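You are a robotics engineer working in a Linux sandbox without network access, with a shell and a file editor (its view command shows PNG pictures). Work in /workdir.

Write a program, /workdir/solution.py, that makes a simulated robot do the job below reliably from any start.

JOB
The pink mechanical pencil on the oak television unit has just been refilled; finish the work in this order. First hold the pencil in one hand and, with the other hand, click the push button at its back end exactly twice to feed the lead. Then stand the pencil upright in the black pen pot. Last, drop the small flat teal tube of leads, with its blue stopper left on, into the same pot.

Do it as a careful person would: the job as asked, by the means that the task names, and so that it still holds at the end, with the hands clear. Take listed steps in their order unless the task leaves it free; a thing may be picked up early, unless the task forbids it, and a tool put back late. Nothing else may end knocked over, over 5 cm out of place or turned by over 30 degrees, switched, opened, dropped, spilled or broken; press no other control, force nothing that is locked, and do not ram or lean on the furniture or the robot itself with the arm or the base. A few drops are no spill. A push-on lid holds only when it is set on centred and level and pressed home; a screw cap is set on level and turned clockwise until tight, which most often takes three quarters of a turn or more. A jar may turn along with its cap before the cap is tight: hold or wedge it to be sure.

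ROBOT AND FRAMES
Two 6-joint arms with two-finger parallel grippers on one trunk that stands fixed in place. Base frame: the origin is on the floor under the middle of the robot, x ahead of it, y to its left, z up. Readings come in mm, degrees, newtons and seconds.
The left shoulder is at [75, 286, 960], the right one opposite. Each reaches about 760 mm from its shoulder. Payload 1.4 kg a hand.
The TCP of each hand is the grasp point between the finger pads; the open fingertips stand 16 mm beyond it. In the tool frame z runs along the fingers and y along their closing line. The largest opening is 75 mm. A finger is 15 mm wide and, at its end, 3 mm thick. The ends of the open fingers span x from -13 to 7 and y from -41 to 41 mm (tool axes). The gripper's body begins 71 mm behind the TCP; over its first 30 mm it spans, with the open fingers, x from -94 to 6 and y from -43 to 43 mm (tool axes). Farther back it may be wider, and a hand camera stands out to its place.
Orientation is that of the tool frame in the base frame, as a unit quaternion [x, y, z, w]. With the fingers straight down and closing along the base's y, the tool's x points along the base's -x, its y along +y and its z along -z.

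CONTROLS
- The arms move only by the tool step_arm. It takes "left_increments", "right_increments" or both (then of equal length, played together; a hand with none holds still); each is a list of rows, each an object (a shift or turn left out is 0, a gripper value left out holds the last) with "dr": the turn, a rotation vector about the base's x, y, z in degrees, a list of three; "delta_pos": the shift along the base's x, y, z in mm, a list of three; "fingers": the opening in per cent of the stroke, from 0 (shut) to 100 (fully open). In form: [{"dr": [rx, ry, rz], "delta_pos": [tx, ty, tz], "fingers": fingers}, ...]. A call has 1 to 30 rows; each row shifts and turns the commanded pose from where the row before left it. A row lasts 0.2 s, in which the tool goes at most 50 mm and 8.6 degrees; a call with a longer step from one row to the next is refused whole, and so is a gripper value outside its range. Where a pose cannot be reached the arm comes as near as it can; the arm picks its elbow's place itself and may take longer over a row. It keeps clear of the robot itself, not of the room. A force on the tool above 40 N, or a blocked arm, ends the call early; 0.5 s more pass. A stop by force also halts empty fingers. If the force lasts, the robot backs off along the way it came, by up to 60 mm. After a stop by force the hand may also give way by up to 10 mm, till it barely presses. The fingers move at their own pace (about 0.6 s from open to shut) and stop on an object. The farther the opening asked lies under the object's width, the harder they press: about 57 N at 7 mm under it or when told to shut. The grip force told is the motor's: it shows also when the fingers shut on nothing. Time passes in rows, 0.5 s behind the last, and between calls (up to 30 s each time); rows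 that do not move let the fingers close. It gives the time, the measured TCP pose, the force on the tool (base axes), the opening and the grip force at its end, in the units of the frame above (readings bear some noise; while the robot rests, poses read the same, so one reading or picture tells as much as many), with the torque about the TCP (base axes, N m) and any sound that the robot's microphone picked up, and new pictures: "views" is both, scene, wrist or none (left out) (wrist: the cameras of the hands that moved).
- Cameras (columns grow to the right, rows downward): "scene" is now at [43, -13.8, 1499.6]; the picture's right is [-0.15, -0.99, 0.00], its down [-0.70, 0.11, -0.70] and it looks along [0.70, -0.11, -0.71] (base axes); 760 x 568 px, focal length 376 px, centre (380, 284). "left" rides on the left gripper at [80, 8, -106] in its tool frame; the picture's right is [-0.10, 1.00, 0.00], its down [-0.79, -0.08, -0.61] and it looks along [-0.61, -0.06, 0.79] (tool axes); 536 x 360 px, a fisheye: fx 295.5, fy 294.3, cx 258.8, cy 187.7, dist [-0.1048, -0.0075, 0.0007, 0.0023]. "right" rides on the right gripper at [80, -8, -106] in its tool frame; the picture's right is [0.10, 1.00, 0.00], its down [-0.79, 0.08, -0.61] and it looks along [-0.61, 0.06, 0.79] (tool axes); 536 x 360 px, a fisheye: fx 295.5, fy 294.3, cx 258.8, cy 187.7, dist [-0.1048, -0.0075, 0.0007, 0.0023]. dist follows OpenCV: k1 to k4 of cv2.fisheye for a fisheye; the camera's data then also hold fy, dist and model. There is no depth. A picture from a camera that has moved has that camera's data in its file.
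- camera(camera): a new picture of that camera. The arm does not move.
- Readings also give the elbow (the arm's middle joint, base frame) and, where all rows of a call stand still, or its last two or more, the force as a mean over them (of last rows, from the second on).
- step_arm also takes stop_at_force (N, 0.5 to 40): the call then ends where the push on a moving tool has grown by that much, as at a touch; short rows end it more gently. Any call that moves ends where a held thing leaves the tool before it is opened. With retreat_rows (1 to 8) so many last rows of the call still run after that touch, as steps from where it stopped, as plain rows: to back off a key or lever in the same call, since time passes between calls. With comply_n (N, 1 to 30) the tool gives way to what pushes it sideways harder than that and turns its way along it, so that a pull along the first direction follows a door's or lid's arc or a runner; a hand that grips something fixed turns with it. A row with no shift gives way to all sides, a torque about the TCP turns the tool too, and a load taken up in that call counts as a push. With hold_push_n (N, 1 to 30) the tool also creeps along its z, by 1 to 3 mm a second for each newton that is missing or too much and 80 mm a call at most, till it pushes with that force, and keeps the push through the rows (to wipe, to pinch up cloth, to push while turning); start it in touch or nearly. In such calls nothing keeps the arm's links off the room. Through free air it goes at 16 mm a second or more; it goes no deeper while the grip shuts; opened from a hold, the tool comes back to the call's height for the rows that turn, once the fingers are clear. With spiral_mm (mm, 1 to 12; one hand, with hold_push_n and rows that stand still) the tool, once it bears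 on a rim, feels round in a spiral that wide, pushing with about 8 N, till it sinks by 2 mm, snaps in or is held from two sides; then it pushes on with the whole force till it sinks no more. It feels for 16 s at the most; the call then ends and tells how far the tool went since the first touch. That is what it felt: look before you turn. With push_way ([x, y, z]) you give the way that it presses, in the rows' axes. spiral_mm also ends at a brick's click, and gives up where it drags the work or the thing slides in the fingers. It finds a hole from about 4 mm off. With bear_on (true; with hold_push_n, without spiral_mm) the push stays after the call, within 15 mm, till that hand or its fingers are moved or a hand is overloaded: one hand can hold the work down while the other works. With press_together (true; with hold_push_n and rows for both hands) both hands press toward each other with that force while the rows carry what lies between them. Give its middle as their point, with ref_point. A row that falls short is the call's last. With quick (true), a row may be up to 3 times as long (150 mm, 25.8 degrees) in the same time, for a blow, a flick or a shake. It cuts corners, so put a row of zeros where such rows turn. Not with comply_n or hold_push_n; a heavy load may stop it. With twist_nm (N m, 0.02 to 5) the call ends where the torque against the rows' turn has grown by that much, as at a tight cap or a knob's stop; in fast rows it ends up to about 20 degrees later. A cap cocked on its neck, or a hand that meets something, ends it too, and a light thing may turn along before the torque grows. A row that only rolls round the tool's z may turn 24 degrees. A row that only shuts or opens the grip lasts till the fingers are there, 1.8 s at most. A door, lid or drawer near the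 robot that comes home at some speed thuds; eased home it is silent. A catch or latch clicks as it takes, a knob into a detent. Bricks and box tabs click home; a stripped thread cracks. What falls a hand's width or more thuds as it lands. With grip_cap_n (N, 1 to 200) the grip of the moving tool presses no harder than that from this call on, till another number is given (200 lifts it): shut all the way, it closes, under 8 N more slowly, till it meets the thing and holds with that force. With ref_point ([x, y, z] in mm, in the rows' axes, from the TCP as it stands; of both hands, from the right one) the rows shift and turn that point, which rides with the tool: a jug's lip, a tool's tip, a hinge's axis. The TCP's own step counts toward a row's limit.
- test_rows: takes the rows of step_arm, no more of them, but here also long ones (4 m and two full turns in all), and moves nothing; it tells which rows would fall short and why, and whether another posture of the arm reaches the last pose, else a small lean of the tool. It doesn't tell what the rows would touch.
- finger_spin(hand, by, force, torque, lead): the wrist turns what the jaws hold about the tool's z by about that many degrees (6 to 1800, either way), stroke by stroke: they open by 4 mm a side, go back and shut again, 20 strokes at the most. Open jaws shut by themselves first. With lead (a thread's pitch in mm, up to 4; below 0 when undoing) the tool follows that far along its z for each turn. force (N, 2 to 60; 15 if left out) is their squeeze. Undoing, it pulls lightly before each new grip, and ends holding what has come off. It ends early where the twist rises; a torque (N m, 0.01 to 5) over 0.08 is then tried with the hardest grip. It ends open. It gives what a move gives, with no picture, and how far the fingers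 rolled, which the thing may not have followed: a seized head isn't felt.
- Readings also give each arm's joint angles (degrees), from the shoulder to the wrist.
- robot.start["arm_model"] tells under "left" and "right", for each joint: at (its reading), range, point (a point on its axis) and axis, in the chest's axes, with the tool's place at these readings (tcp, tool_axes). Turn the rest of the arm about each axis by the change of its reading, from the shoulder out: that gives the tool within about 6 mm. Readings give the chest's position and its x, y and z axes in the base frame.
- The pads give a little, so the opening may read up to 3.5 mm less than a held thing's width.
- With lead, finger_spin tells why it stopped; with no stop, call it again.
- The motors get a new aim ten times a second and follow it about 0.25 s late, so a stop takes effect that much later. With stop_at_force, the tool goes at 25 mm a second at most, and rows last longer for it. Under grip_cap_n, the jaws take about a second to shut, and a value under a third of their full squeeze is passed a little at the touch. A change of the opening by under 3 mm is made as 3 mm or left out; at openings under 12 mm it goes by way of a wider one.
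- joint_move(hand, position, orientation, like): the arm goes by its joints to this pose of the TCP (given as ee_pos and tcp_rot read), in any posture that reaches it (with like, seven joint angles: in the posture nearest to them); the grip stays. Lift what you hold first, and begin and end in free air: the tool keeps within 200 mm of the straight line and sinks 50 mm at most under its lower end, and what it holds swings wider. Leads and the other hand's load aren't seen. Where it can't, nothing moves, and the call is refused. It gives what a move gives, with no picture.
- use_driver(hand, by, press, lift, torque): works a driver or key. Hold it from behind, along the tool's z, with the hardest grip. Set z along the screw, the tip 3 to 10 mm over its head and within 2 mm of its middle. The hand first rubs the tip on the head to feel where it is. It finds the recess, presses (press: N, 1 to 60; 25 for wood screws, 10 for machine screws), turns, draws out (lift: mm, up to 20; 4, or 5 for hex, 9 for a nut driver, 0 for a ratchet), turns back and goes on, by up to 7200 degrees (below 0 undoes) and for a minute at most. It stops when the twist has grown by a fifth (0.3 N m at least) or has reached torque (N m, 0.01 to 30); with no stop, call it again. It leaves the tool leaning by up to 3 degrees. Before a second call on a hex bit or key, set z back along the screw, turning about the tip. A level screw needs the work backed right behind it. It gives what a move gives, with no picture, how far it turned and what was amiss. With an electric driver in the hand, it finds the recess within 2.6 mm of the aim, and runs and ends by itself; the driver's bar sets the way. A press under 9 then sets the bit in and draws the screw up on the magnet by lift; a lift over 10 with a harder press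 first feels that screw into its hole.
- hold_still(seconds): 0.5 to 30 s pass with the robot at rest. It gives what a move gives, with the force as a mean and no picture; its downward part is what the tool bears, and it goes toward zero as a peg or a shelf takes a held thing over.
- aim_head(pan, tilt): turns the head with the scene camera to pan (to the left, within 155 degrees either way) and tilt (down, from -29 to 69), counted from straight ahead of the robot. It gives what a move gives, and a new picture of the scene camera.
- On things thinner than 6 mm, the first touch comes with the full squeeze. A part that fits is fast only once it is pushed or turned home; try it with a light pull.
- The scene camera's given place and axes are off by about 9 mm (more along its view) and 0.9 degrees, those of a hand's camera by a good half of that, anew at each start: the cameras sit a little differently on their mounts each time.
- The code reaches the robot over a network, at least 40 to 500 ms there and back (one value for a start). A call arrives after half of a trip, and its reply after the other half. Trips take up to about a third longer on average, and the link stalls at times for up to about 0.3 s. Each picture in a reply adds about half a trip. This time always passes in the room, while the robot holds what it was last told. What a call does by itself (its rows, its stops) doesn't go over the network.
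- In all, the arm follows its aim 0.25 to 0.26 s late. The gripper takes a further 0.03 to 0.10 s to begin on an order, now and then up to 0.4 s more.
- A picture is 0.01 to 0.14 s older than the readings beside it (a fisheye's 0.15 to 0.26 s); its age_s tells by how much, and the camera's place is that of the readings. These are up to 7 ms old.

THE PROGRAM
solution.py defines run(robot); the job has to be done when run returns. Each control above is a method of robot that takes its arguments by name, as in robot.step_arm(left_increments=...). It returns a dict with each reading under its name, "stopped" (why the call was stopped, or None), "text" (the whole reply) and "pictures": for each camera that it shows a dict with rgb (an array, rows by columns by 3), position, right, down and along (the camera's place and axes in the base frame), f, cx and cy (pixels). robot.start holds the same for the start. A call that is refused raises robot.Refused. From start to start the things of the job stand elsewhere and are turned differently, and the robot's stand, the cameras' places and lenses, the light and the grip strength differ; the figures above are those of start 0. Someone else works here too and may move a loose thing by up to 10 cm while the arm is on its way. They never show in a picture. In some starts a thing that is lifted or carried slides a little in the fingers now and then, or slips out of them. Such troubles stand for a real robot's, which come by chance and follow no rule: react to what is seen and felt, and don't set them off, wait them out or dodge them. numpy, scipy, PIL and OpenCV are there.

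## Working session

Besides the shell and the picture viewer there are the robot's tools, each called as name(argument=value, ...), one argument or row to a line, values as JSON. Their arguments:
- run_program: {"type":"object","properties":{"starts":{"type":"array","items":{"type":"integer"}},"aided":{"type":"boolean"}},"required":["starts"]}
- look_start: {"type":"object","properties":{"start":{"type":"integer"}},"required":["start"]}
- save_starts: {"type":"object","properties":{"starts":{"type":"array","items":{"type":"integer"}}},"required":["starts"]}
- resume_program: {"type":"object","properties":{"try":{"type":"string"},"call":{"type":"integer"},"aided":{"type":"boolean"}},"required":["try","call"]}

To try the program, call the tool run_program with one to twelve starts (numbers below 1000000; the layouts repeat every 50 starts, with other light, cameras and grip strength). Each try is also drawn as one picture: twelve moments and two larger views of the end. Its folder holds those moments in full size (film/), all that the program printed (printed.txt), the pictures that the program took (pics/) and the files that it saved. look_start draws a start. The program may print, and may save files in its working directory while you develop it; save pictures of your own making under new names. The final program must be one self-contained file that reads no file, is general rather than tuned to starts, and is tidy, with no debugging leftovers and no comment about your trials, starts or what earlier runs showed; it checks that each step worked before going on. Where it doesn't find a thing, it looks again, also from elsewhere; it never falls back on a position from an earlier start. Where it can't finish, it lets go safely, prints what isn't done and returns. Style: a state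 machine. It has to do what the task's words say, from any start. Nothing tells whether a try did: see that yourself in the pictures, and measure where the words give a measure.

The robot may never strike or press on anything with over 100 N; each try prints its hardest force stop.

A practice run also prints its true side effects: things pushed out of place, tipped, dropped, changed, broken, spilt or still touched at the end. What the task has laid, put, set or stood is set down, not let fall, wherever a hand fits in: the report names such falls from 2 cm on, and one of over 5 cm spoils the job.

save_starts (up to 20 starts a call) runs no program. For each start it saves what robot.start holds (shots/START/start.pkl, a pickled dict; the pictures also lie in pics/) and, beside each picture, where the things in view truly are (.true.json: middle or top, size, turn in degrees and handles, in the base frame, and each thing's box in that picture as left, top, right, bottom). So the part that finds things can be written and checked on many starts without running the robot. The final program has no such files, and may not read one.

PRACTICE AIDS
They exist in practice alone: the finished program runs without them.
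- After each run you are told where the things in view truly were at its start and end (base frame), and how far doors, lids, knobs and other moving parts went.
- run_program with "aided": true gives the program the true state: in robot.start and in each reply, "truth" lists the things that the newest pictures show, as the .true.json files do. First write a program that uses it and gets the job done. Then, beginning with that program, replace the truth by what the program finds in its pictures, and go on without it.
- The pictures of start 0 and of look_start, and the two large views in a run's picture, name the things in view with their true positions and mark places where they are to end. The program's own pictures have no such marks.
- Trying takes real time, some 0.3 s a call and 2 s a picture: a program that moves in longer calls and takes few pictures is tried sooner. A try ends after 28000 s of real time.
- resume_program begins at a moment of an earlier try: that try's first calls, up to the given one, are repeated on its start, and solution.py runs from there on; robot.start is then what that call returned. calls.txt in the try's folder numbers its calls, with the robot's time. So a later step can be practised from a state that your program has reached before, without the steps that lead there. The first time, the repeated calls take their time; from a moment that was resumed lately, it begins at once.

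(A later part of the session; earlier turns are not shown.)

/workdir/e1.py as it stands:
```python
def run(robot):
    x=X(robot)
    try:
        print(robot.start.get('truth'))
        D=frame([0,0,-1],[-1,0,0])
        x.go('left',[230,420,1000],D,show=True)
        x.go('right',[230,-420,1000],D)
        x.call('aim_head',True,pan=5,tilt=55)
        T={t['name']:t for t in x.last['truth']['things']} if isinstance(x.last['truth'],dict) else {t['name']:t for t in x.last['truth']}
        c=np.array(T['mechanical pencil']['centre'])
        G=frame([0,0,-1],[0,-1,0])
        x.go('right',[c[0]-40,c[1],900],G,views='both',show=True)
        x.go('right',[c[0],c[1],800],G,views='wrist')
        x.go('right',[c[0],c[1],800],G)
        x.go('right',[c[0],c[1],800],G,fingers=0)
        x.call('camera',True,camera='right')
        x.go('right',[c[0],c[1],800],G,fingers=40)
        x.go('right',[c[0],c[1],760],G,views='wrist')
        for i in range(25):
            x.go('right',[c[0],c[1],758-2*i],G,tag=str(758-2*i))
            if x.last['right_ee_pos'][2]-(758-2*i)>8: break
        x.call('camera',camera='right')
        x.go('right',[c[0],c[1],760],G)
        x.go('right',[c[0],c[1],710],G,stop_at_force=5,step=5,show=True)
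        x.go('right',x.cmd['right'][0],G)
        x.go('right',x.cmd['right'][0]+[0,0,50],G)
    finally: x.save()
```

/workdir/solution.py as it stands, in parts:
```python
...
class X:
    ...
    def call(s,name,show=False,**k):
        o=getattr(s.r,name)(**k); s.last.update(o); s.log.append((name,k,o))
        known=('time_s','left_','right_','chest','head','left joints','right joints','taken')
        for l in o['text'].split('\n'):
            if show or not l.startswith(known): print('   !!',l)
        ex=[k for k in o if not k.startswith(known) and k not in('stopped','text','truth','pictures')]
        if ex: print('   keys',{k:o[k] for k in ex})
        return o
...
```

resume_program(
  try="007_start0",
  call=16,
  aided=true,
)

```text
start 0: the program ran to its end; ended at 34 s after 9 calls; force stops 0; side effects: pencil is still touched; picture: runs/009_start0/film.png
truly, at the start (base frame, mm): mechanical pencil middle [500.0, -161.0, 716.0], turned 0.0 degrees; pen pot middle [614.0, 230.0, 759.0], turned -87.0 degrees; lead tube middle [500.0, 14.0, 713.0], turned 0.0 degrees
truly, at the end (base frame, mm): mechanical pencil middle [478.0, -43.0, 860.0], turned -90.0 degrees; pink pencil button middle [410.0, -44.0, 865.0], slid to -0.0 (shut 0.0, open 3.0); pen pot middle [614.0, 230.0, 759.0], turned -87.0 degrees; lead tube middle [500.0, 14.0, 713.0], turned 0.0 degrees; pencil cap middle [406.0, -44.0, 865.0], turned -90.0 degrees; lead tube cap middle [500.0, -20.0, 713.0], turned 0.0 degrees; paper sheet middle [779.0, -105.0, 710.0], its own corners [[671.0, 41.0, 710.0], [678.0, -256.0, 710.0], [888.0, -250.0, 710.0], [881.0, 47.0, 710.0]], 100% lying open; book middle [442.0, -38.0, 487.0], turned -90.0 degrees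; book middle [442.0, -74.0, 487.0], turned -90.0 degrees; book middle [442.0, -2.0, 487.0], turned -90.0 degrees; book middle [442.0, 34.0, 487.0], turned -90.0 degrees; book middle [442.0, 70.0, 487.0], turned -90.0 degrees
truly, parts that move: wood door turns from 0 (shut) to 100 (open) degrees: 0 at the start, 0 to 0 on the way, 0 at the end; pink pencil button slides from 0 (shut) to 3 (open) mm: -0 at the start, -0 to -0 on the way, -0 at the end
   67.5  54.7  89.9 -67.8] btn=[[491.0, -241.0, 755.0]] [0.07, 1.0, -0.01] -0.0
[1] err0=[-21.2 114.7  92.3] t=24.0 right p=[481.  -48.5 855.1] F=[-5.9, 0.6, -0.7] gap=8.3 q=[16.5 52.7 67.6 46.5 48.9 21.8] btn=[[395.0, -45.0, 862.0]] [1.0, 0.03, -0.07] -0.0
time_s: 24.0
left_ee_pos: [300.3, 329.6, 949.9]
left_tcp_rot: [-0.019, 0.98, -0.141, 0.139]
left_contact_force: [-1.0, -0.5, 0.3]
left_mean force: [-0.59, -0.5, 0.93]
left_wrist_torque: [0.0, 0.04, 0.04]
left_finger_gap: 0.0
left_grasp_force: 44.6
left_joint angles: [-18.3, -7.7, 0.0, 119.2, 57.4, 69.9, -14.1]
left_elbow: [45.9, 295.1, 1222.0]
right_ee_pos: [481.0, -48.5, 855.1]
right_tcp_rot: [0.002, 0.931, 0.365, -0.012]
right_contact_force: [-5.9, 0.6, -0.7]
right_mean force: [2.52, 0.92, -2.07]
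right_wrist_torque: [-0.01, 0.02, 0.0]
right_finger_gap: 8.3
right_grasp_force: 57.3
right_joint angles: [16.5, 52.7, 0.0, 67.6, 46.5, 48.9, 21.8]
right_elbow: [280.1, -234.9, 1120.0]
right joints allow a turn about the tool's z of: [90.0, -140.0]
chest position: [-0.0, -0.1, 959.9]
chest axes: [[1.0, 0.0, 0.0], [0.0, 1.0, 0.0], [0.0, 0.0, 1.0]]
head pan, tilt: [-8.8, 45.3]
[2]  t=25.1 right p=[483.4 -47.7 857.7] F=[0.5, 0.3, -1.7] gap=8.3 q=[16.5 52.6 67.1 46.4 48.9 21.8] btn=[[399.0, -44.0, 864.0]] [1.0, 0.03, -0.05] -0.0
[-2.   0.9  0.2]
[3]  t=26.2 right p=[483.5 -47.7 857.8] F=[0.5, -0.7, -1.6] gap=8.3 q=[16.5 52.6 67.1 46.4 48.9 21.8] btn=[[399.0, -44.0, 864.0]] [1.0, 0.03, -0.05] -0.0
[-2.   0.9  0.2]
[4]  t=27.4 right p=[483.5 -47.7 858.2] F=[4.6, 0.9, -1.8] gap=8.3 q=[16.5 52.6 67.2 46.4 48.9 21.8] btn=[[399.0, -44.0, 865.0]] [1.0, 0.03, -0.05] -0.0
[-2.   0.8  0.2]
[5]  t=28.6 right p=[483.5 -47.7 858.2] F=[2.3, 0.5, -1.7] gap=8.3 q=[16.5 52.6 67.2 46.4 48.9 21.8] btn=[[399.0, -44.0, 865.0]] [1.0, 0.03, -0.05] -0.0
[-2.   0.8  0.2]
[6]  t=29.7 right p=[483.6 -47.9 858.2] F=[2.9, 1.7, -1.9] gap=8.3 q=[16.5 52.6 67.2 46.4 48.9 21.8] btn=[[399.0, -44.0, 865.0]] [1.0, 0.03, -0.05] -0.0
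[-2.   0.8  0.2]
[7]  t=31.0 right p=[483.6 -47.9 858.3] F=[2.4, 1.3, -1.0] gap=8.3 q=[16.5 52.5 67.2 46.4 48.9 21.8] btn=[[399.0, -44.0, 865.0]] [1.0, 0.03, -0.05] -0.0
[-2.   0.8  0.2]
[8]  t=32.2 right p=[483.7 -48.  858.4] F=[1.9, 1.4, -1.3] gap=8.3 q=[16.5 52.5 67.2 46.4 48.9 21.8] btn=[[399.0, -44.0, 865.0]] [1.0, 0.03, -0.05] -0.0
[-2.   0.8  0.2]
[9]  t=33.5 right p=[483.7 -48.  858.5] F=[2.5, 0.4, -1.7] gap=8.3 q=[16.5 52.5 67.1 46.4 48.9 21.8] btn=[[399.0, -44.0, 865.0]] [1.0, 0.03, -0.05] -0.0
[-2.   0.8  0.2]
```

```bash
mkdir -p /workdir/src; cd /workdir/src; cat > a_head.py <<'E'
"""Click the pink pencil twice, stand it in the pen pot, then drop the tube of leads in too.

The right hand picks the pencil up and the left one clicks it with the side of its shut
fingers.  The left hand, which alone reaches the pot, then takes the pencil over and stands it
in, point down, and fetches the tube.  The joint readings are a few degrees off the truth, so
every close approach is steered by the camera of the hand that makes it.

Lengths are in mm and angles in degrees.  Places along the pencil count from the end of its
button, places along the tube from the end of its stopper.
"""
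import itertools
from dataclasses import dataclass

import cv2
import numpy as np
from scipy.spatial import cKDTree
from scipy.spatial.transform import Rotation

UP = np.array([0.0, 0.0, 1.0])
TOP_Z = 710.0            # height of the television unit; every grasp feels for it anew
POT_RADIUS = 40.0
POT_HEIGHT = 98.0
POT_FLOOR = 3.0
STROKE = 75.0            # widest opening of the fingers
E
cat > b_geom.py <<'E'


# ---------------------------------------------------------------------------------- geometry

def unit(vector):
    vector = np.asarray(vector, float)
    return vector / np.maximum(np.linalg.norm(vector, axis=-1, keepdims=True), 1e-9)


def turn(axis, degrees):
    """Rotation matrix about a unit axis."""
    x, y, z = axis
    cross = np.array([[0, -z, y], [z, 0, -x], [-y, x, 0]])
    angle = np.radians(degrees)
    return np.eye(3) + np.sin(angle) * cross + (1 - np.cos(angle)) * cross @ cross


def turn_vector(matrix):
    return Rotation.from_matrix(matrix).as_rotvec(degrees=True)


def heading(azimuth, elevation=0.0):
    a, e = np.radians([azimuth, elevation])
    return np.array([np.cos(e) * np.cos(a), np.cos(e) * np.sin(a), np.sin(e)])


def azimuth_of(vector):
    return np.degrees(np.arctan2(vector[1], vector[0]))


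def angle_between(a, b):
    return np.degrees(np.arccos(np.clip(unit(a) @ unit(b), -1, 1)))


def axes_from(z, x):
    """Axes with z as given and x as near to the given one as can be."""
    z = unit(z)
    x = unit(x - z * np.dot(x, z))
    return np.column_stack([x, np.cross(z, x), z])


@dataclass
class Pose:
    place: np.ndarray
    axes: np.ndarray

    @staticmethod
    def putting(local, at, axes):
        """The pose with these axes that has its own point `local` at the place `at`."""
        return Pose(at - axes @ np.asarray(local, float), axes)

    def outer(self, local):
        return self.place + np.asarray(local, float) @ self.axes.T

    def inner(self, point):
        return (point - self.place) @ self.axes

    def shifted(self, by):
        return Pose(self.place + by, self.axes)

    def backed(self, distance):
        return self.shifted(-distance * self.axes[:, 2])

    def toward(self, other, share):
        step = Rotation.from_rotvec(share * turn_vector(other.axes @ self.axes.T), degrees=True)
        return Pose(self.place + share * (other.place - self.place), step.as_matrix() @ self.axes)


@dataclass
class Rod:
    """The axis of a long thing: its back end and the way to its other end."""
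    end: np.ndarray
    way: np.ndarray

    @staticmethod
    def through(point, mark, way):
        return Rod(point - mark * way, way)

    def at(self, mark):
        return self.end + np.multiply.outer(mark, self.way)

    def mark_of(self, point):
        return (point - self.end) @ self.way

    def into(self, pose):
        return Rod(pose.inner(self.end), self.way @ pose.axes)

    def out_of(self, pose):
        return Rod(pose.outer(self.end), pose.axes @ self.way)
E
cat > c_arm.py <<'E'


# ------------------------------------------------------------------------------------- robot

class Trouble(Exception):
    """A step did not work; the job has to take stock before it goes on."""


class Link:
    """Passes calls to the robot, keeps the newest readings and counts the clicks heard."""

    def __init__(self, robot):
        self.robot = robot
        self.readings = dict(robot.start)
        self.clicks_heard = 0

    def call(self, control, **arguments):
        try:
            reply = getattr(self.robot, control)(**arguments)
        except self.robot.Refused as refusal:
            raise Trouble(f"{control} was refused: {refusal}") from refusal
        self.readings.update(reply)
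        self.clicks_heard += str(reply.get("heard", "")).count("click")
        return reply

    def picture(self, camera):
        return self.call("camera", camera=camera)["pictures"][camera]


def box_points(*spans, step=16):
    ticks = [np.linspace(low, high, 2 + int(abs(high - low) / step)) for low, high in spans]
    return np.stack(np.meshgrid(*ticks), -1).reshape(-1, 3)


def hand_points(gap):
    """Points that outline the fingers, the gripper's body, the wrist and the camera."""
    parts = [box_points((-94, 6), (-50, 50), (-100, -66), step=25),
             box_points((-72, -14), (-30, 30), (-215, -100), step=30),
             box_points((-14, 65), (-6, 6), (-128, -114), step=25),
             box_points((65, 98), (-22, 22), (-130, -95), step=20)]
    for z, back, thickness in ((16, -11, 3), (4, -18, 5), (-10, -28, 9), (-28, -43, 14),
                               (-47, -60, 20)):
        parts += [[(x, side * (gap / 2 + thickness), z) for x in (back, back / 2, 7)]
                  for side in (-1, 1)]
    return np.vstack(parts)


class Arm:
    JOINTS = [0, 1, 3, 4, 5, 6]                             # the readings that are real joints
    LAG = np.array([0.17, 0.62, 0.45, 0.38, 0.30, 0.33])    # how far each trails in friction
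    WORKING = np.array([30.0, 50, 80, 20, 90, 0])

    def __init__(self, link, side):
        self.link, self.side = link, side
        start = link.robot.start
        model = start["arm_model"][side]
        chest = Pose(np.array(start["chest position"]), np.array(start["chest axes"]).T)
        self.zero = np.array(model["at"])[self.JOINTS]
        self.pivots = chest.outer(np.array(model["point"])[self.JOINTS])
        self.hinges = unit(np.array(model["axis"])[self.JOINTS]) @ chest.axes.T
        tool = np.array(model["tool_axes"])
        self.home = Pose(chest.outer(model["tcp"]), chest.axes @ axes_from(tool[2], tool[0]))
        self.limits = np.array(model["range"], float)[self.JOINTS]
        self.limits[2, 0] = 15          # a nearly straight elbow steers badly,
        self.limits[4] = 12, 168        # and so does a wrist that lies along its pitch axis
        self.aim = self.joints()        # the joint angles last commanded
        self.held = None                # what the fingers hold, a Held

    def pose(self):
        readings = self.link.readings
        return Pose(np.array(readings[f"{self.side}_ee_pos"], float),
                    Rotation.from_quat(readings[f"{self.side}_tcp_rot"]).as_matrix())

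    def joints(self):
        read = np.array(self.link.readings[f"{self.side}_joint angles"])[self.JOINTS]
        solved = self.solve(self.pose(), read)
        return read if solved is None else solved

    def gap(self):
        return self.link.readings[f"{self.side}_finger_gap"]

    def chain(self, joints):
        """The tool's pose, and a point on the axis and the axis of every joint."""
        axes, shift, pivots, hinges = np.eye(3), np.zeros(3), [], []
        for pivot, hinge, angle in zip(self.pivots, self.hinges, joints - self.zero):
            pivots.append(axes @ pivot + shift)
            hinges.append(axes @ hinge)
            axes = axes @ turn(hinge, angle)
            shift = pivots[-1] - axes @ pivot
        tool = Pose(axes @ self.home.place + shift, axes @ self.home.axes)
        return tool, np.array(pivots), np.array(hinges)

    def forward(self, joints):
        return self.chain(joints)[0]

    def solve(self, pose, seed=None):
        """Joint angles for a pose, or None where it is out of reach."""
        joints = np.array(self.WORKING if seed is None else seed, float)
        for _ in range(30):
            tool, pivots, hinges = self.chain(joints)
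            miss = np.r_[pose.place - tool.place,
                         200 * np.radians(turn_vector(pose.axes @ tool.axes.T))]
            if np.linalg.norm(miss) < 0.05:
                return joints
            slope = np.vstack([np.cross(hinges, tool.place - pivots).T, 200 * hinges.T])
            step = np.degrees(np.linalg.solve(slope.T @ slope + 20 * np.eye(6), slope.T @ miss))
            joints = joints + step * min(1, 25 / np.abs(step).max())
            joints = np.clip(joints, self.limits[:, 0] - 10, self.limits[:, 1] + 10)
        return None

    def leeway(self, joints):
        """Degrees left to the nearest end of a joint's range."""
        if joints is None:
            return -np.inf
        return min((joints - self.limits[:, 0]).min(), (self.limits[:, 1] - joints).min())

    def outline(self, pose, gap=None):
        """Points that outline the hand and what it holds."""
        points = hand_points(self.gap() if gap is None else gap)
        if self.held:
            points = np.vstack([points, self.held.rod.at(np.linspace(0, self.held.kind.length, 8))])
        return pose.outer(points)

    def play(self, rows, settle):
        rows = rows + [{"delta_pos": [0, 0, 0]}] * settle
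        for first in range(0, len(rows), 30):
            reply = self.link.call("step_arm", **{f"{self.side}_increments": rows[first:first + 30]})
            if reply["stopped"]:
                self.link.call("hold_still", seconds=0.5)
                self.aim = self.joints()
                raise Trouble(f"the {self.side} arm was stopped: {reply['stopped']}")
        if self.held and self.gap() < self.held.kind.least_gap:
            raise Trouble(f"the {self.held.kind.name} slipped out of the {self.side} hand")

    def command(self, aims, opening=None, settle=2):
        """Send these joint angles as rows, one after the other."""
        poses = [self.forward(joints) for joints in [self.aim, *aims]]
        rows = []
        for before, after in zip(poses, poses[1:]):
            shift, twist = after.place - before.place, turn_vector(after.axes @ before.axes.T)
            parts = int(max(np.linalg.norm(shift) / 48, np.linalg.norm(twist) / 8.3)) + 1
            rows += [{"delta_pos": (shift / parts).tolist(), "dr": (twist / parts).tolist()}] * parts
        if opening is not None:
            rows[0] = dict(rows[0], fingers=100 * opening / STROKE)
        self.aim = aims[-1]
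        self.play(rows, settle)

    def follow(self, path, opening=None):
        """Go through free air along a path of joint angles, leading each joint by its lag."""
        lead = np.clip(self.aim - path[0], -self.LAG, self.LAG)
        aims = []
        for before, after in zip(path, path[1:]):
            lead = np.clip(lead + 12 * (after - before), -self.LAG, self.LAG)
            aims.append(after + lead)
        self.command(aims, opening)
        reached = self.joints()
        self.aim = np.clip(self.aim, reached - self.LAG - 0.4, reached + self.LAG + 0.4)

    def shares(self, length, angle, pace):
        """Shares of a way, row by row, that start and stop softly."""
        count = int(max(length / pace, 4.5 * angle / pace) + 3)
        return 0.5 - 0.5 * np.cos(np.linspace(0, np.pi, count + 1))

    def straight_path(self, goal, pace):
        start, path = self.pose(), [self.joints()]
        angle = np.linalg.norm(turn_vector(goal.axes @ start.axes.T))
        for share in self.shares(np.linalg.norm(goal.place - start.place), angle, pace)[1:]:
            path.append(self.solve(start.toward(goal, share), path[-1]))
            if self.leeway(path[-1]) < 0:
                raise Trouble(f"the {self.side} arm cannot follow a straight line there")
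        return path

    def slide(self, goal, pace=12, opening=None, within=3.0):
        """Go straight to a pose, and correct what friction has left over."""
        for _ in range(3):
            self.follow(self.straight_path(goal, pace), opening)
            if np.linalg.norm(self.pose().place - goal.place) < within:
                break

    def swing(self, goal, opening=None):
        """Go to a set of joint angles with all joints in step."""
        start = self.joints()
        poses = [self.forward(start + share * (goal - start)) for share in np.linspace(0, 1, 9)]
        length = sum(np.linalg.norm(b.place - a.place) for a, b in zip(poses, poses[1:]))
        angle = max(np.abs(goal - start).max(),
                    np.linalg.norm(turn_vector(poses[-1].axes @ poses[0].axes.T)))
        shares = self.shares(length, angle, 20 if self.held else 28)
        self.follow([start + share * (goal - start) for share in shares], opening)

    def push(self, by, pace=4, settle=1):
        """Shift the commanded pose whatever is in the way; the soft joints make a light push."""
        start, aims = self.forward(self.aim), [self.aim]
        count = int(np.linalg.norm(by) / pace) + 1
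        for step in range(1, count + 1):
            aims.append(self.solve(start.shifted(by * step / count), aims[-1]))
            if self.leeway(aims[-1]) < 0:
                raise Trouble(f"the {self.side} arm cannot push that far")
        self.command(aims[1:], settle=settle)

    def trailing(self):
        """How far the commanded place lies beyond the measured one."""
        return self.forward(self.aim).place - self.pose().place

    def set_fingers(self, opening):
        self.play([{"fingers": 100 * opening / STROKE}], settle=3)
E
cat > ../e6.py <<'E'

import pickle
np.set_printoptions(precision=1,suppress=True,linewidth=200)
class Kind:
    def __init__(s,name,length,least_gap): s.name,s.length,s.least_gap=name,length,least_gap
@dataclass
class Held:
    kind: object
    rod: object
PENCIL=Kind('pencil',140,3); TUBE=Kind('tube',75,3)
def run(robot):
    link=Link(robot); pics=[]; T={}
    oc=link.call
    def call(c,**k):
        o=oc(c,**k)
        known=('time_s','left_','right_','chest','head','left joints','right joints','taken')
        for l in o['text'].split('\n'):
            if not l.startswith(known): print('   !!',l)
        for t in o.get('truth',[]): T[t['name']]=t
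        return o
    link.call=call
    for t in robot.start['truth']: T[t['name']]=t
    L,R=Arm(link,'left'),Arm(link,'right')
    def pen():
        b=T['pink pencil button']; return Rod(np.array(b['handles'][0]),unit(np.array(T['mechanical pencil']['centre'])-b['handles'][0]))
    def pic(c,tag):
        p=link.picture(c); pics.append((tag,c,p,{h.side:h.pose() for h in (L,R)},dict(T),{h.side:h.gap() for h in (L,R)}))
    def rep(a,tag,goal=None):
        print(tag,link.readings['time_s'],a.side,a.pose().place,'err',None if goal is None else a.pose().place-goal.place,'gap',a.gap(),'trail',a.trailing(),a.joints())
    def swing(a,pose,tag,opening=None):
        q=a.solve(pose); print(tag,'leeway',a.leeway(q)); a.swing(q,opening); rep(a,tag,pose)
    def touch(a,g):
        a.slide(g.shifted(5*UP),pace=6,within=99); rep(a,'low',g)
        for i in range(8):
            z=a.pose().place[2]; a.push(-4*UP); rep(a,'push')
            if z-a.pose().place[2]<1.2: break
    try:
        park=np.array([-30.,-5,110,60,90,0])
        L.swing(np.array([-30.,25,100,35,90,0])); R.swing(park); rep(L,'park')
        link.call('aim_head',pan=5,tilt=55); pic('scene','survey'); pic('left','parkL')
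        c=np.array(T['mechanical pencil']['centre'],float); pot=np.array(T['pen pot']['centre'],float); tube=np.array(T['lead tube']['centre'],float)
        ax=axes_from(-UP,heading(-90))
        if c[0]>520 and c[1]>-130: ax=turn([0,-1,0],7)@turn([1,0,0],10)@ax
        g=Pose.putting([-3,0,16],np.array([c[0],c[1]-4,710]),ax)
        swing(R,g.backed(70),'hover'); pic('right','hoverR')
        R.slide(g.backed(25),opening=32); rep(R,'near',g.backed(25)); pic('right','nearR')
        touch(R,g); pic('right','touchR'); R.push(4*UP); R.set_fingers(0); rep(R,'shut')
        R.held=Held(PENCIL,Rod(np.array([72.,0,11]),np.array([-1.,0,0])))
        R.slide(R.pose().backed(50)); rep(R,'lift'); pic('right','heldR'); print('  inhand',pen().into(R.pose()))
        # click
        u=heading(0); side=np.cross(UP,u); P=np.array([480,-40,850.])
        swing(R,Pose.putting([-2,0,11],P,axes_from(side-UP,-u)),'present'); pic('right','presentR'); print('  inhand',pen().into(R.pose()))
        zl=unit(-side-UP); al=axes_from(zl,np.cross(u,zl)); B=pen().end
        swing(L,Pose.putting([-6,6,2],B-30*u,al).backed(60),'click0',0); pic('left','click0')
        L.slide(Pose.putting([-6,6,2],B-20*u,al)); rep(L,'click1'); pic('left','click1')
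        for n in range(2):
            h=link.clicks_heard
            for i in range(12):
                L.push(8*u); print('  press',i,T['pink pencil button']['now'],L.trailing(),R.trailing(),link.clicks_heard)
                if link.clicks_heard>h: break
            for i in range(3):
                L.push(8*u); print('  more',T['pink pencil button']['now'],L.trailing(),R.trailing(),link.clicks_heard)
            pic('left','pressed'); pic('right','pressedR')
            L.slide(Pose.putting([-6,6,2],B-20*u,al)); rep(L,'back'); pic('left','back'); pic('right','backR'); print('  inhand',pen().into(R.pose()),T['pink pencil button']['now'])
        L.slide(L.pose().backed(110),opening=35)
        # handover
        u=heading(-55,-29); side=unit(np.cross(UP,u)); up=np.cross(u,side); P=np.array([492,-30,855.])
        rad=lambda r: up*np.cos(np.radians(r))+side*np.sin(np.radians(r))
        swing(R,Pose.putting([-2,0,11],P,axes_from(-rad(-18),-u)),'offer'); pic('right','offerR')
        b=np.radians(50); al=axes_from(u*np.sin(b)-rad(-95)*np.cos(b),u*np.cos(b)+rad(-95)*np.sin(b))
        g=Pose.putting([-4,0,4],pen().at(29),al)
        swing(L,g.backed(80),'take0'); pic('left','take0')
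        L.slide(g.backed(35)); pic('left','take1'); L.slide(g); rep(L,'take',g); pic('left','take2'); pic('right','take2R');pic('scene','take')
        L.set_fingers(0); rep(L,'shutL'); pic('left','take3')
        R.held=None; R.set_fingers(35); L.held=Held(PENCIL,Rod.through(np.array([-4.,0,4]),29,np.array([np.cos(b),0,np.sin(b)])))
        R.slide(R.pose().backed(60)); pic('left','heldL'); print('  inhand',pen().into(L.pose()),L.held.rod)
        R.swing(park)
        # insertion
        a=azimuth_of(pot-L.pivots[0])
        for pitch in (50,45,40,35,30):
            al=axes_from(heading(a,-pitch),-UP); hi=Pose.putting(L.held.rod.at(140),np.array([pot[0],pot[1],830]),al)
            if L.leeway(L.solve(hi))>15: break
        print('pitch',pitch)
        L.slide(L.pose().shifted(60*UP))
        swing(L,hi.shifted(-90*heading(a)),'pot0'); pic('left','pot0')
        L.slide(hi); pic('left','pot1'); pic('scene','pot1'); print('  tip',pen().at(140),pot)
        d=pot-pen().at(140); d[2]=0
        L.slide(hi.shifted(d-40*UP)); pic('left','pot2'); print('  tip',pen().at(140))
        L.slide(L.pose().shifted(UP*(720-pen().at(140)[2]))); pic('left','pot3'); print('  tip',pen().at(140))
        L.held=None; L.set_fingers(24); pic('left','pot4'); print('  after',pen(),T['mechanical pencil'])
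        L.slide(L.pose().shifted(70*UP-30*heading(a))); pic('left','pot5'); print('  after',pen(),T['mechanical pencil'])
        # tube
        ax=axes_from(-UP,heading(100 if tube[0]>520 else 90))
        if tube[0]>520: ax=turn([0,-1,0],5)@turn(ax[:,1],12)@ax
        g=Pose.putting([-3,0,16],np.array([tube[0],tube[1]-8,710]),ax)
        L.slide(L.pose().shifted(-80*heading(a)))
        swing(L,g.backed(80),'hoverT',32); pic('left','hoverT')
        L.slide(g.backed(25)); pic('left','nearT')
        touch(L,g); pic('left','touchT'); L.push(3*UP); L.set_fingers(0); rep(L,'shut')
        L.held=Held(TUBE,Rod(np.array([-33.,0,13]),np.array([1.,0,0])))
        L.slide(L.pose().backed(80)); pic('left','heldT'); print(T['lead tube'],T.get('lead tube cap'))
        al=axes_from(heading(a,-min(pitch,42)),-UP); hi=Pose.putting(L.held.rod.at(55),np.array([pot[0],pot[1],850]),al)
        swing(L,hi.shifted(-110*heading(a)+40*UP),'drop0'); pic('left','drop0')
        L.slide(hi); pic('left','drop1'); print(T['lead tube'])
        L.slide(hi.shifted(-35*UP)); pic('left','drop2'); print(T['lead tube'])
        L.held=None; L.set_fingers(28); L.slide(L.pose().shifted(70*UP-60*heading(a))); pic('left','drop3')
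        L.swing(np.array([-30.,25,100,35,90,0])); pic('scene','end'); print(T['lead tube'],T['mechanical pencil'],link.clicks_heard)
    finally:
        pickle.dump([(a,b,c,{k:(v.place,v.axes) for k,v in d.items()},e,f) for a,b,c,d,e,f in pics],open('pics.pkl','wb'))
E
cd ..; cat src/a_head.py src/b_geom.py src/c_arm.py e6.py > solution.py; python3 -c "import solution"
```

```text
(no output)
```

run_program(
  starts=[0],
  aided=true,
)

```text
start 0: the program crashed; ended at 159 s after 99 calls; force stops 0; side effects: none; picture: runs/010_start0/film.png
truly, at the start (base frame, mm): mechanical pencil middle [500.0, -161.0, 716.0], turned 0.0 degrees; pen pot middle [614.0, 230.0, 759.0], turned -87.0 degrees; lead tube middle [500.0, 14.0, 713.0], turned 0.0 degrees
truly, at the end (base frame, mm): mechanical pencil middle [615.0, 230.0, 763.0], turned -145.0 degrees; pink pencil button middle [582.0, 250.0, 819.0], slid to -0.0 (shut 0.0, open 3.0); pen pot middle [614.0, 230.0, 759.0], turned -87.0 degrees; lead tube middle [500.0, 14.0, 713.0], turned 0.0 degrees; pencil cap middle [580.0, 252.0, 822.0], turned -145.0 degrees; fine pencil lead middle [502.0, 16.0, 712.0], turned 0.0 degrees; fine pencil lead middle [498.0, 16.0, 712.0], turned 0.0 degrees; fine pencil lead middle [500.0, 15.0, 712.0], turned 0.0 degrees; fine pencil lead middle [501.0, 14.0, 712.0], turned 0.0 degrees; fine pencil lead middle [499.0, 13.0, 712.0], turned 0.0 degrees; fine pencil lead middle [500.0, 12.0, 712.0], turned 0.0 degrees; lead tube cap middle [500.0, -20.0, 713.0], turned 0.0 degrees
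truly, parts that move: top grey drawer slides from 0 (shut) to 400 (open) mm: 0 at the start, 0 to 0 on the way, 0 at the end; pink pencil button slides from 0 (shut) to 3 (open) mm: -0 at the start, -0 to 3 on the way, -0 at the end; wood door turns from 0 (shut) to 100 (open) degrees: 0 at the start, 0 to 0 on the way, 0 at the end
e -0.0 [12.8 -1.3 -2.7] [-11.6   3.4   4.1] 1
back 93.7 left [375.9 -35.8 855.5] err None gap 0.0 trail [-2.7 -1.8  4.1] [ 38.3  28.3 105.1  15.1  56.4 -41.8]
  inhand Rod(end=array([76.8,  5.1, -1.7]), way=array([-1., -0.,  0.])) -0.0
offer leeway 37.99602871415223
offer 101.8 right [493.5 -33.1 868.2] err [2.4 1.6 3.1] gap 8.5 trail [-1.2 -0.3  1.8] [17.4 50.2 69.9 49.1 57.8 80.2]
take0 leeway 28.97756940635449
take0 110.0 left [392.5  13.3 921.1] err [0.8 1.2 0.1] gap 35.0 trail [-2.2 -0.3  2.6] [ 48.1  10.  145.9 -42.9 123.6  79.9]
take 116.4 left [466.   -4.  895.9] err [0.4 0.2 0.7] gap 35.0 trail [-1.7  1.7 -7.2] [ 41.   26.2 131.9 -47.1 116.8  76.9]
shutL 118.8 left [466.7  -4.2 896.3] err None gap 9.0 trail [-2.4  1.9 -7.6] [ 40.9  26.3 131.8 -47.2 116.6  76.8]
  inhand Rod(end=array([-23.6,   7.8, -19.1]), way=array([ 0.7, -0. ,  0.7])) Rod(end=array([-22.6,   0. , -18.2]), way=array([0.6, 0. , 0.8]))
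pitch 50
pot0 leeway 65.21213130818522
pot0 135.7 left [519.9 241.8 940.8] err [ 0.8 -0.2 -0.7] gap 8.8 trail [-0.2  0.9 -2. ] [  7.1  17.2 100.   22.9  89.8   0.1]
  tip [600.9 225.9 832.4] [614. 230. 759.]
  tip [614.7 227.9 790.3]
  tip [615.7 228.2 721.4]
  after Rod(end=array([624., 244., 853.]), way=array([-0.1, -0.1, -1. ])) {'name': 'mechanical pencil', 'centre': [619.0, 235.0, 774.0], 'size': [13.0, 11.0, 122.0], 'yaw': 179.0, 'tilt': 7, 'foot_top_z': [713.0, 836.0]}
  after Rod(end=array([576., 254., 828.]), way=array([ 0.5, -0.3, -0.8])) {'name': 'mechanical pencil', 'centre': [615.0, 230.0, 763.0], 'size': [13.0, 11.0, 122.0], 'yaw': -145.0, 'tilt': 35, 'foot_top_z': [709.0, 818.0]}
hoverT leeway -inf
Traceback (most recent call last):
  File "solution.py", line 415, in run
    swing(L,g.backed(80),'hoverT',32); pic('left','hoverT')
    ~~~~~^^^^^^^^^^^^^^^^^^^^^^^^^^^^
  File "solution.py", line 349, in swing
    q=a.solve(pose); print(tag,'leeway',a.leeway(q)); a.swing(q,opening); rep(a,tag,pose)
                                                      ~~~~~~~^^^^^^^^^^^
  File "solution.py", line 296, in swing
    poses = [self.forward(start + share * (goal - start)) for share in np.linspace(0, 1, 9)]
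                                           ~~~~~^~~~~~~
TypeError: unsupported operand type(s) for -: 'NoneType' and 'float'
```

```bash
cd /workdir && cat runs/010_start0/printed.txt | head -150; ls; ls src
```

```text
park 8.1 left [412.4 502.9 865.1] err None gap 75.0 trail [-1.5  0.2 -4.2] [-30.   25.2 100.   35.   90.   -0.2]
hover leeway 29.773573904031878
hover 16.2 right [ 501.3 -165.1  796.8] err [1.3 2.9 0.8] gap 75.0 trail [ 0.4  0.1 -4.1] [ 21.8  54.2  67.2  58.1  89.3 -67.8]
near 18.7 right [ 500.6 -167.6  750.6] err [ 0.6  0.4 -0.4] gap 31.7 trail [-3.2 -2.5 -5.9] [ 21.8  58.7  70.   51.3  89.9 -68.4]
low 21.2 right [ 498.6 -167.8  730.5] err [-1.4  0.2  4.5] gap 31.7 trail [-2.4 -1.1 -5.7] [ 21.8  60.6  71.1  48.2  89.7 -68. ]
push 22.4 right [ 499.3 -167.5  727.1] err None gap 31.7 trail [-3.1 -1.4 -6.3] [ 21.9  61.2  70.9  47.9  89.9 -68. ]
push 23.7 right [ 499.3 -167.2  726.8] err None gap 31.7 trail [ -3.1  -1.7 -10. ] [ 21.9  61.1  71.   47.7  89.8 -68. ]
shut 26.8 right [ 499.3 -167.   726.8] err None gap 8.5 trail [-3.1 -1.9 -6. ] [ 21.9  61.1  71.   47.7  89.8 -68. ]
lift 31.0 right [ 498.  -167.4  774.1] err None gap 8.5 trail [1.6 2.7 5.4] [ 21.9  55.8  69.8  54.4  89.7 -68. ]
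  inhand Rod(end=array([72.7,  9.8, 11.8]), way=array([-1. , -0.1, -0. ]))
present leeway 35.24903842103628
present 37.3 right [478.  -48.5 855.3] err [ 0.  -0.7 -2.5] gap 8.5 trail [ 0.9 -0.3  5.7] [16.3 50.4 72.6 41.7 47.9 22.8]
  inhand Rod(end=array([78.1,  6.6,  0.4]), way=array([-1., -0.,  0.]))
click0 leeway 42.329550710303664
click0 43.8 left [364.9   5.9 899.1] err [ 0.9  0.8 -0.5] gap 0.0 trail [-2.5 -2.   3.2] [ 34.3  17.6 109.5  23.4  54.3 -46.3]
click1 46.7 left [374.4 -37.5 857.3] err None gap 0.0 trail [ 1.3 -2.1 -2.1] [ 38.5  27.9 105.6  14.4  56.3 -41.5]
  press 0 -0.0 [ 1.6  0.8 -3.1] [ 0.7 -0.1  5.2] 0
  press 1 -0.0 [ 1.4  0.9 -2.4] [ 0.7 -0.1  5.2] 0
  press 2 -0.0 [ 3.2 -0.2 -1.7] [ 0.1 -0.2  5.1] 0
  press 3 -0.0 [ 7.7 -0.  -1.4] [-2.3 -0.2  4.9] 0
  press 4 -0.0 [12.5  0.5 -0.8] [-5.1  0.   4.8] 0
  press 5 0.5 [16.9  1.3  0.6] [-7.6  0.6  4.9] 0
  press 6 1.2 [20.6  1.3  1.7] [-10.6   0.9   5.3] 0
   !! heard: click
  press 7 2.0 [24.2  1.3  2.4] [-13.8   1.5   4.9] 1
  more 2.7 [27.4  1.9  3.6] [-17.3   2.3   5. ] 1
  more 3.0 [31.7  1.8  4.7] [-20.    3.2   4.9] 1
  more 3.0 [35.8  2.4  5.6] [-23.5   4.1   4.9] 1
back 65.8 left [375.  -37.1 856. ] err None gap 0.0 trail [-1.7 -0.6  3.7] [ 38.5  28.2 105.2  14.9  56.4 -41.6]
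  inhand Rod(end=array([76.6,  5.2, -1.5]), way=array([-1., -0.,  0.])) -0.0
  press 0 -0.0 [-0.2  1.1 -1.9] [-5.6  3.   4.2] 1
  press 1 -0.0 [ 0.3  0.2 -1.5] [-5.5  2.9  4.1] 1
  press 2 -0.0 [-0.4  0.3 -2.4] [-5.4  2.8  4.1] 1
  press 3 -0.0 [-0.7  0.2 -1.8] [-5.3  2.7  4. ] 1
  press 4 -0.0 [ 0.5  0.2 -1.1] [-5.2  2.6  4. ] 1
  press 5 -0.0 [ 0.4  0.2 -2.3] [-5.2  2.6  3.9] 1
  press 6 -0.0 [ 5.3 -0.3 -1.4] [-5.3  2.6  4. ] 1
  press 7 -0.0 [10.8 -0.8 -0.9] [-7.2  2.   4. ] 1
  press 8 -0.0 [15.3 -0.4  0.6] [-10.1   2.5   4.2] 1
  press 9 -0.0 [20.   0.1  1.5] [-13.4   3.5   4.7] 1
  press 10 -0.0 [23.7  0.2  2.8] [-16.8   4.3   4.9] 1
  press 11 -0.0 [28.5  0.5  3.5] [-19.7   4.8   4.8] 1
  more -0.0 [32.3  0.8  4.6] [-22.7   5.9   5. ] 1
  more -0.0 [35.9  1.1  5.4] [-25.9   6.9   5.1] 1
  more -0.0 [12.8 -1.3 -2.7] [-11.6   3.4   4.1] 1
back 93.7 left [375.9 -35.8 855.5] err None gap 0.0 trail [-2.7 -1.8  4.1] [ 38.3  28.3 105.1  15.1  56.4 -41.8]
  inhand Rod(end=array([76.8,  5.1, -1.7]), way=array([-1., -0.,  0.])) -0.0
offer leeway 37.99602871415223
offer 101.8 right [493.5 -33.1 868.2] err [2.4 1.6 3.1] gap 8.5 trail [-1.2 -0.3  1.8] [17.4 50.2 69.9 49.1 57.8 80.2]
take0 leeway 28.97756940635449
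take0 110.0 left [392.5  13.3 921.1] err [0.8 1.2 0.1] gap 35.0 trail [-2.2 -0.3  2.6] [ 48.1  10.  145.9 -42.9 123.6  79.9]
take 116.4 left [466.   -4.  895.9] err [0.4 0.2 0.7] gap 35.0 trail [-1.7  1.7 -7.2] [ 41.   26.2 131.9 -47.1 116.8  76.9]
shutL 118.8 left [466.7  -4.2 896.3] err None gap 9.0 trail [-2.4  1.9 -7.6] [ 40.9  26.3 131.8 -47.2 116.6  76.8]
  inhand Rod(end=array([-23.6,   7.8, -19.1]), way=array([ 0.7, -0. ,  0.7])) Rod(end=array([-22.6,   0. , -18.2]), way=array([0.6, 0. , 0.8]))
pitch 50
pot0 leeway 65.21213130818522
pot0 135.7 left [519.9 241.8 940.8] err [ 0.8 -0.2 -0.7] gap 8.8 trail [-0.2  0.9 -2. ] [  7.1  17.2 100.   22.9  89.8   0.1]
  tip [600.9 225.9 832.4] [614. 230. 759.]
  tip [614.7 227.9 790.3]
  tip [615.7 228.2 721.4]
  after Rod(end=array([624., 244., 853.]), way=array([-0.1, -0.1, -1. ])) {'name': 'mechanical pencil', 'centre': [619.0, 235.0, 774.0], 'size': [13.0, 11.0, 122.0], 'yaw': 179.0, 'tilt': 7, 'foot_top_z': [713.0, 836.0]}
  after Rod(end=array([576., 254., 828.]), way=array([ 0.5, -0.3, -0.8])) {'name': 'mechanical pencil', 'centre': [615.0, 230.0, 763.0], 'size': [13.0, 11.0, 122.0], 'yaw': -145.0, 'tilt': 35, 'foot_top_z': [709.0, 818.0]}
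hoverT leeway -inf
Traceback (most recent call last):
  File "solution.py", line 415, in run
    swing(L,g.backed(80),'hoverT',32); pic('left','hoverT')
    ~~~~~^^^^^^^^^^^^^^^^^^^^^^^^^^^^
  File "solution.py", line 349, in swing
    q=a.solve(pose); print(tag,'leeway',a.leeway(q)); a.swing(q,opening); rep(a,tag,pose)
                                                      ~~~~~~~^^^^^^^^^^^
  File "solution.py", line 296, in swing
    poses = [self.forward(start + share * (goal - start)) for share in np.linspace(0, 1, 9)]
                                           ~~~~~^~~~~~~
TypeError: unsupported operand type(s) for -: 'NoneType' and 'float'
base.py
base2.py
cam.py
cfg.py
cfg2.py
cfg3.py
crop.py
e1.py
e2.py
e3.py
e4.py
e5.py
e6.py
fr.py
kin.py
mg.py
mont.py
pics
runs
shots
solution.py
src
start0
tab.py
v
a_head.py
b_geom.py
c_arm.py
```

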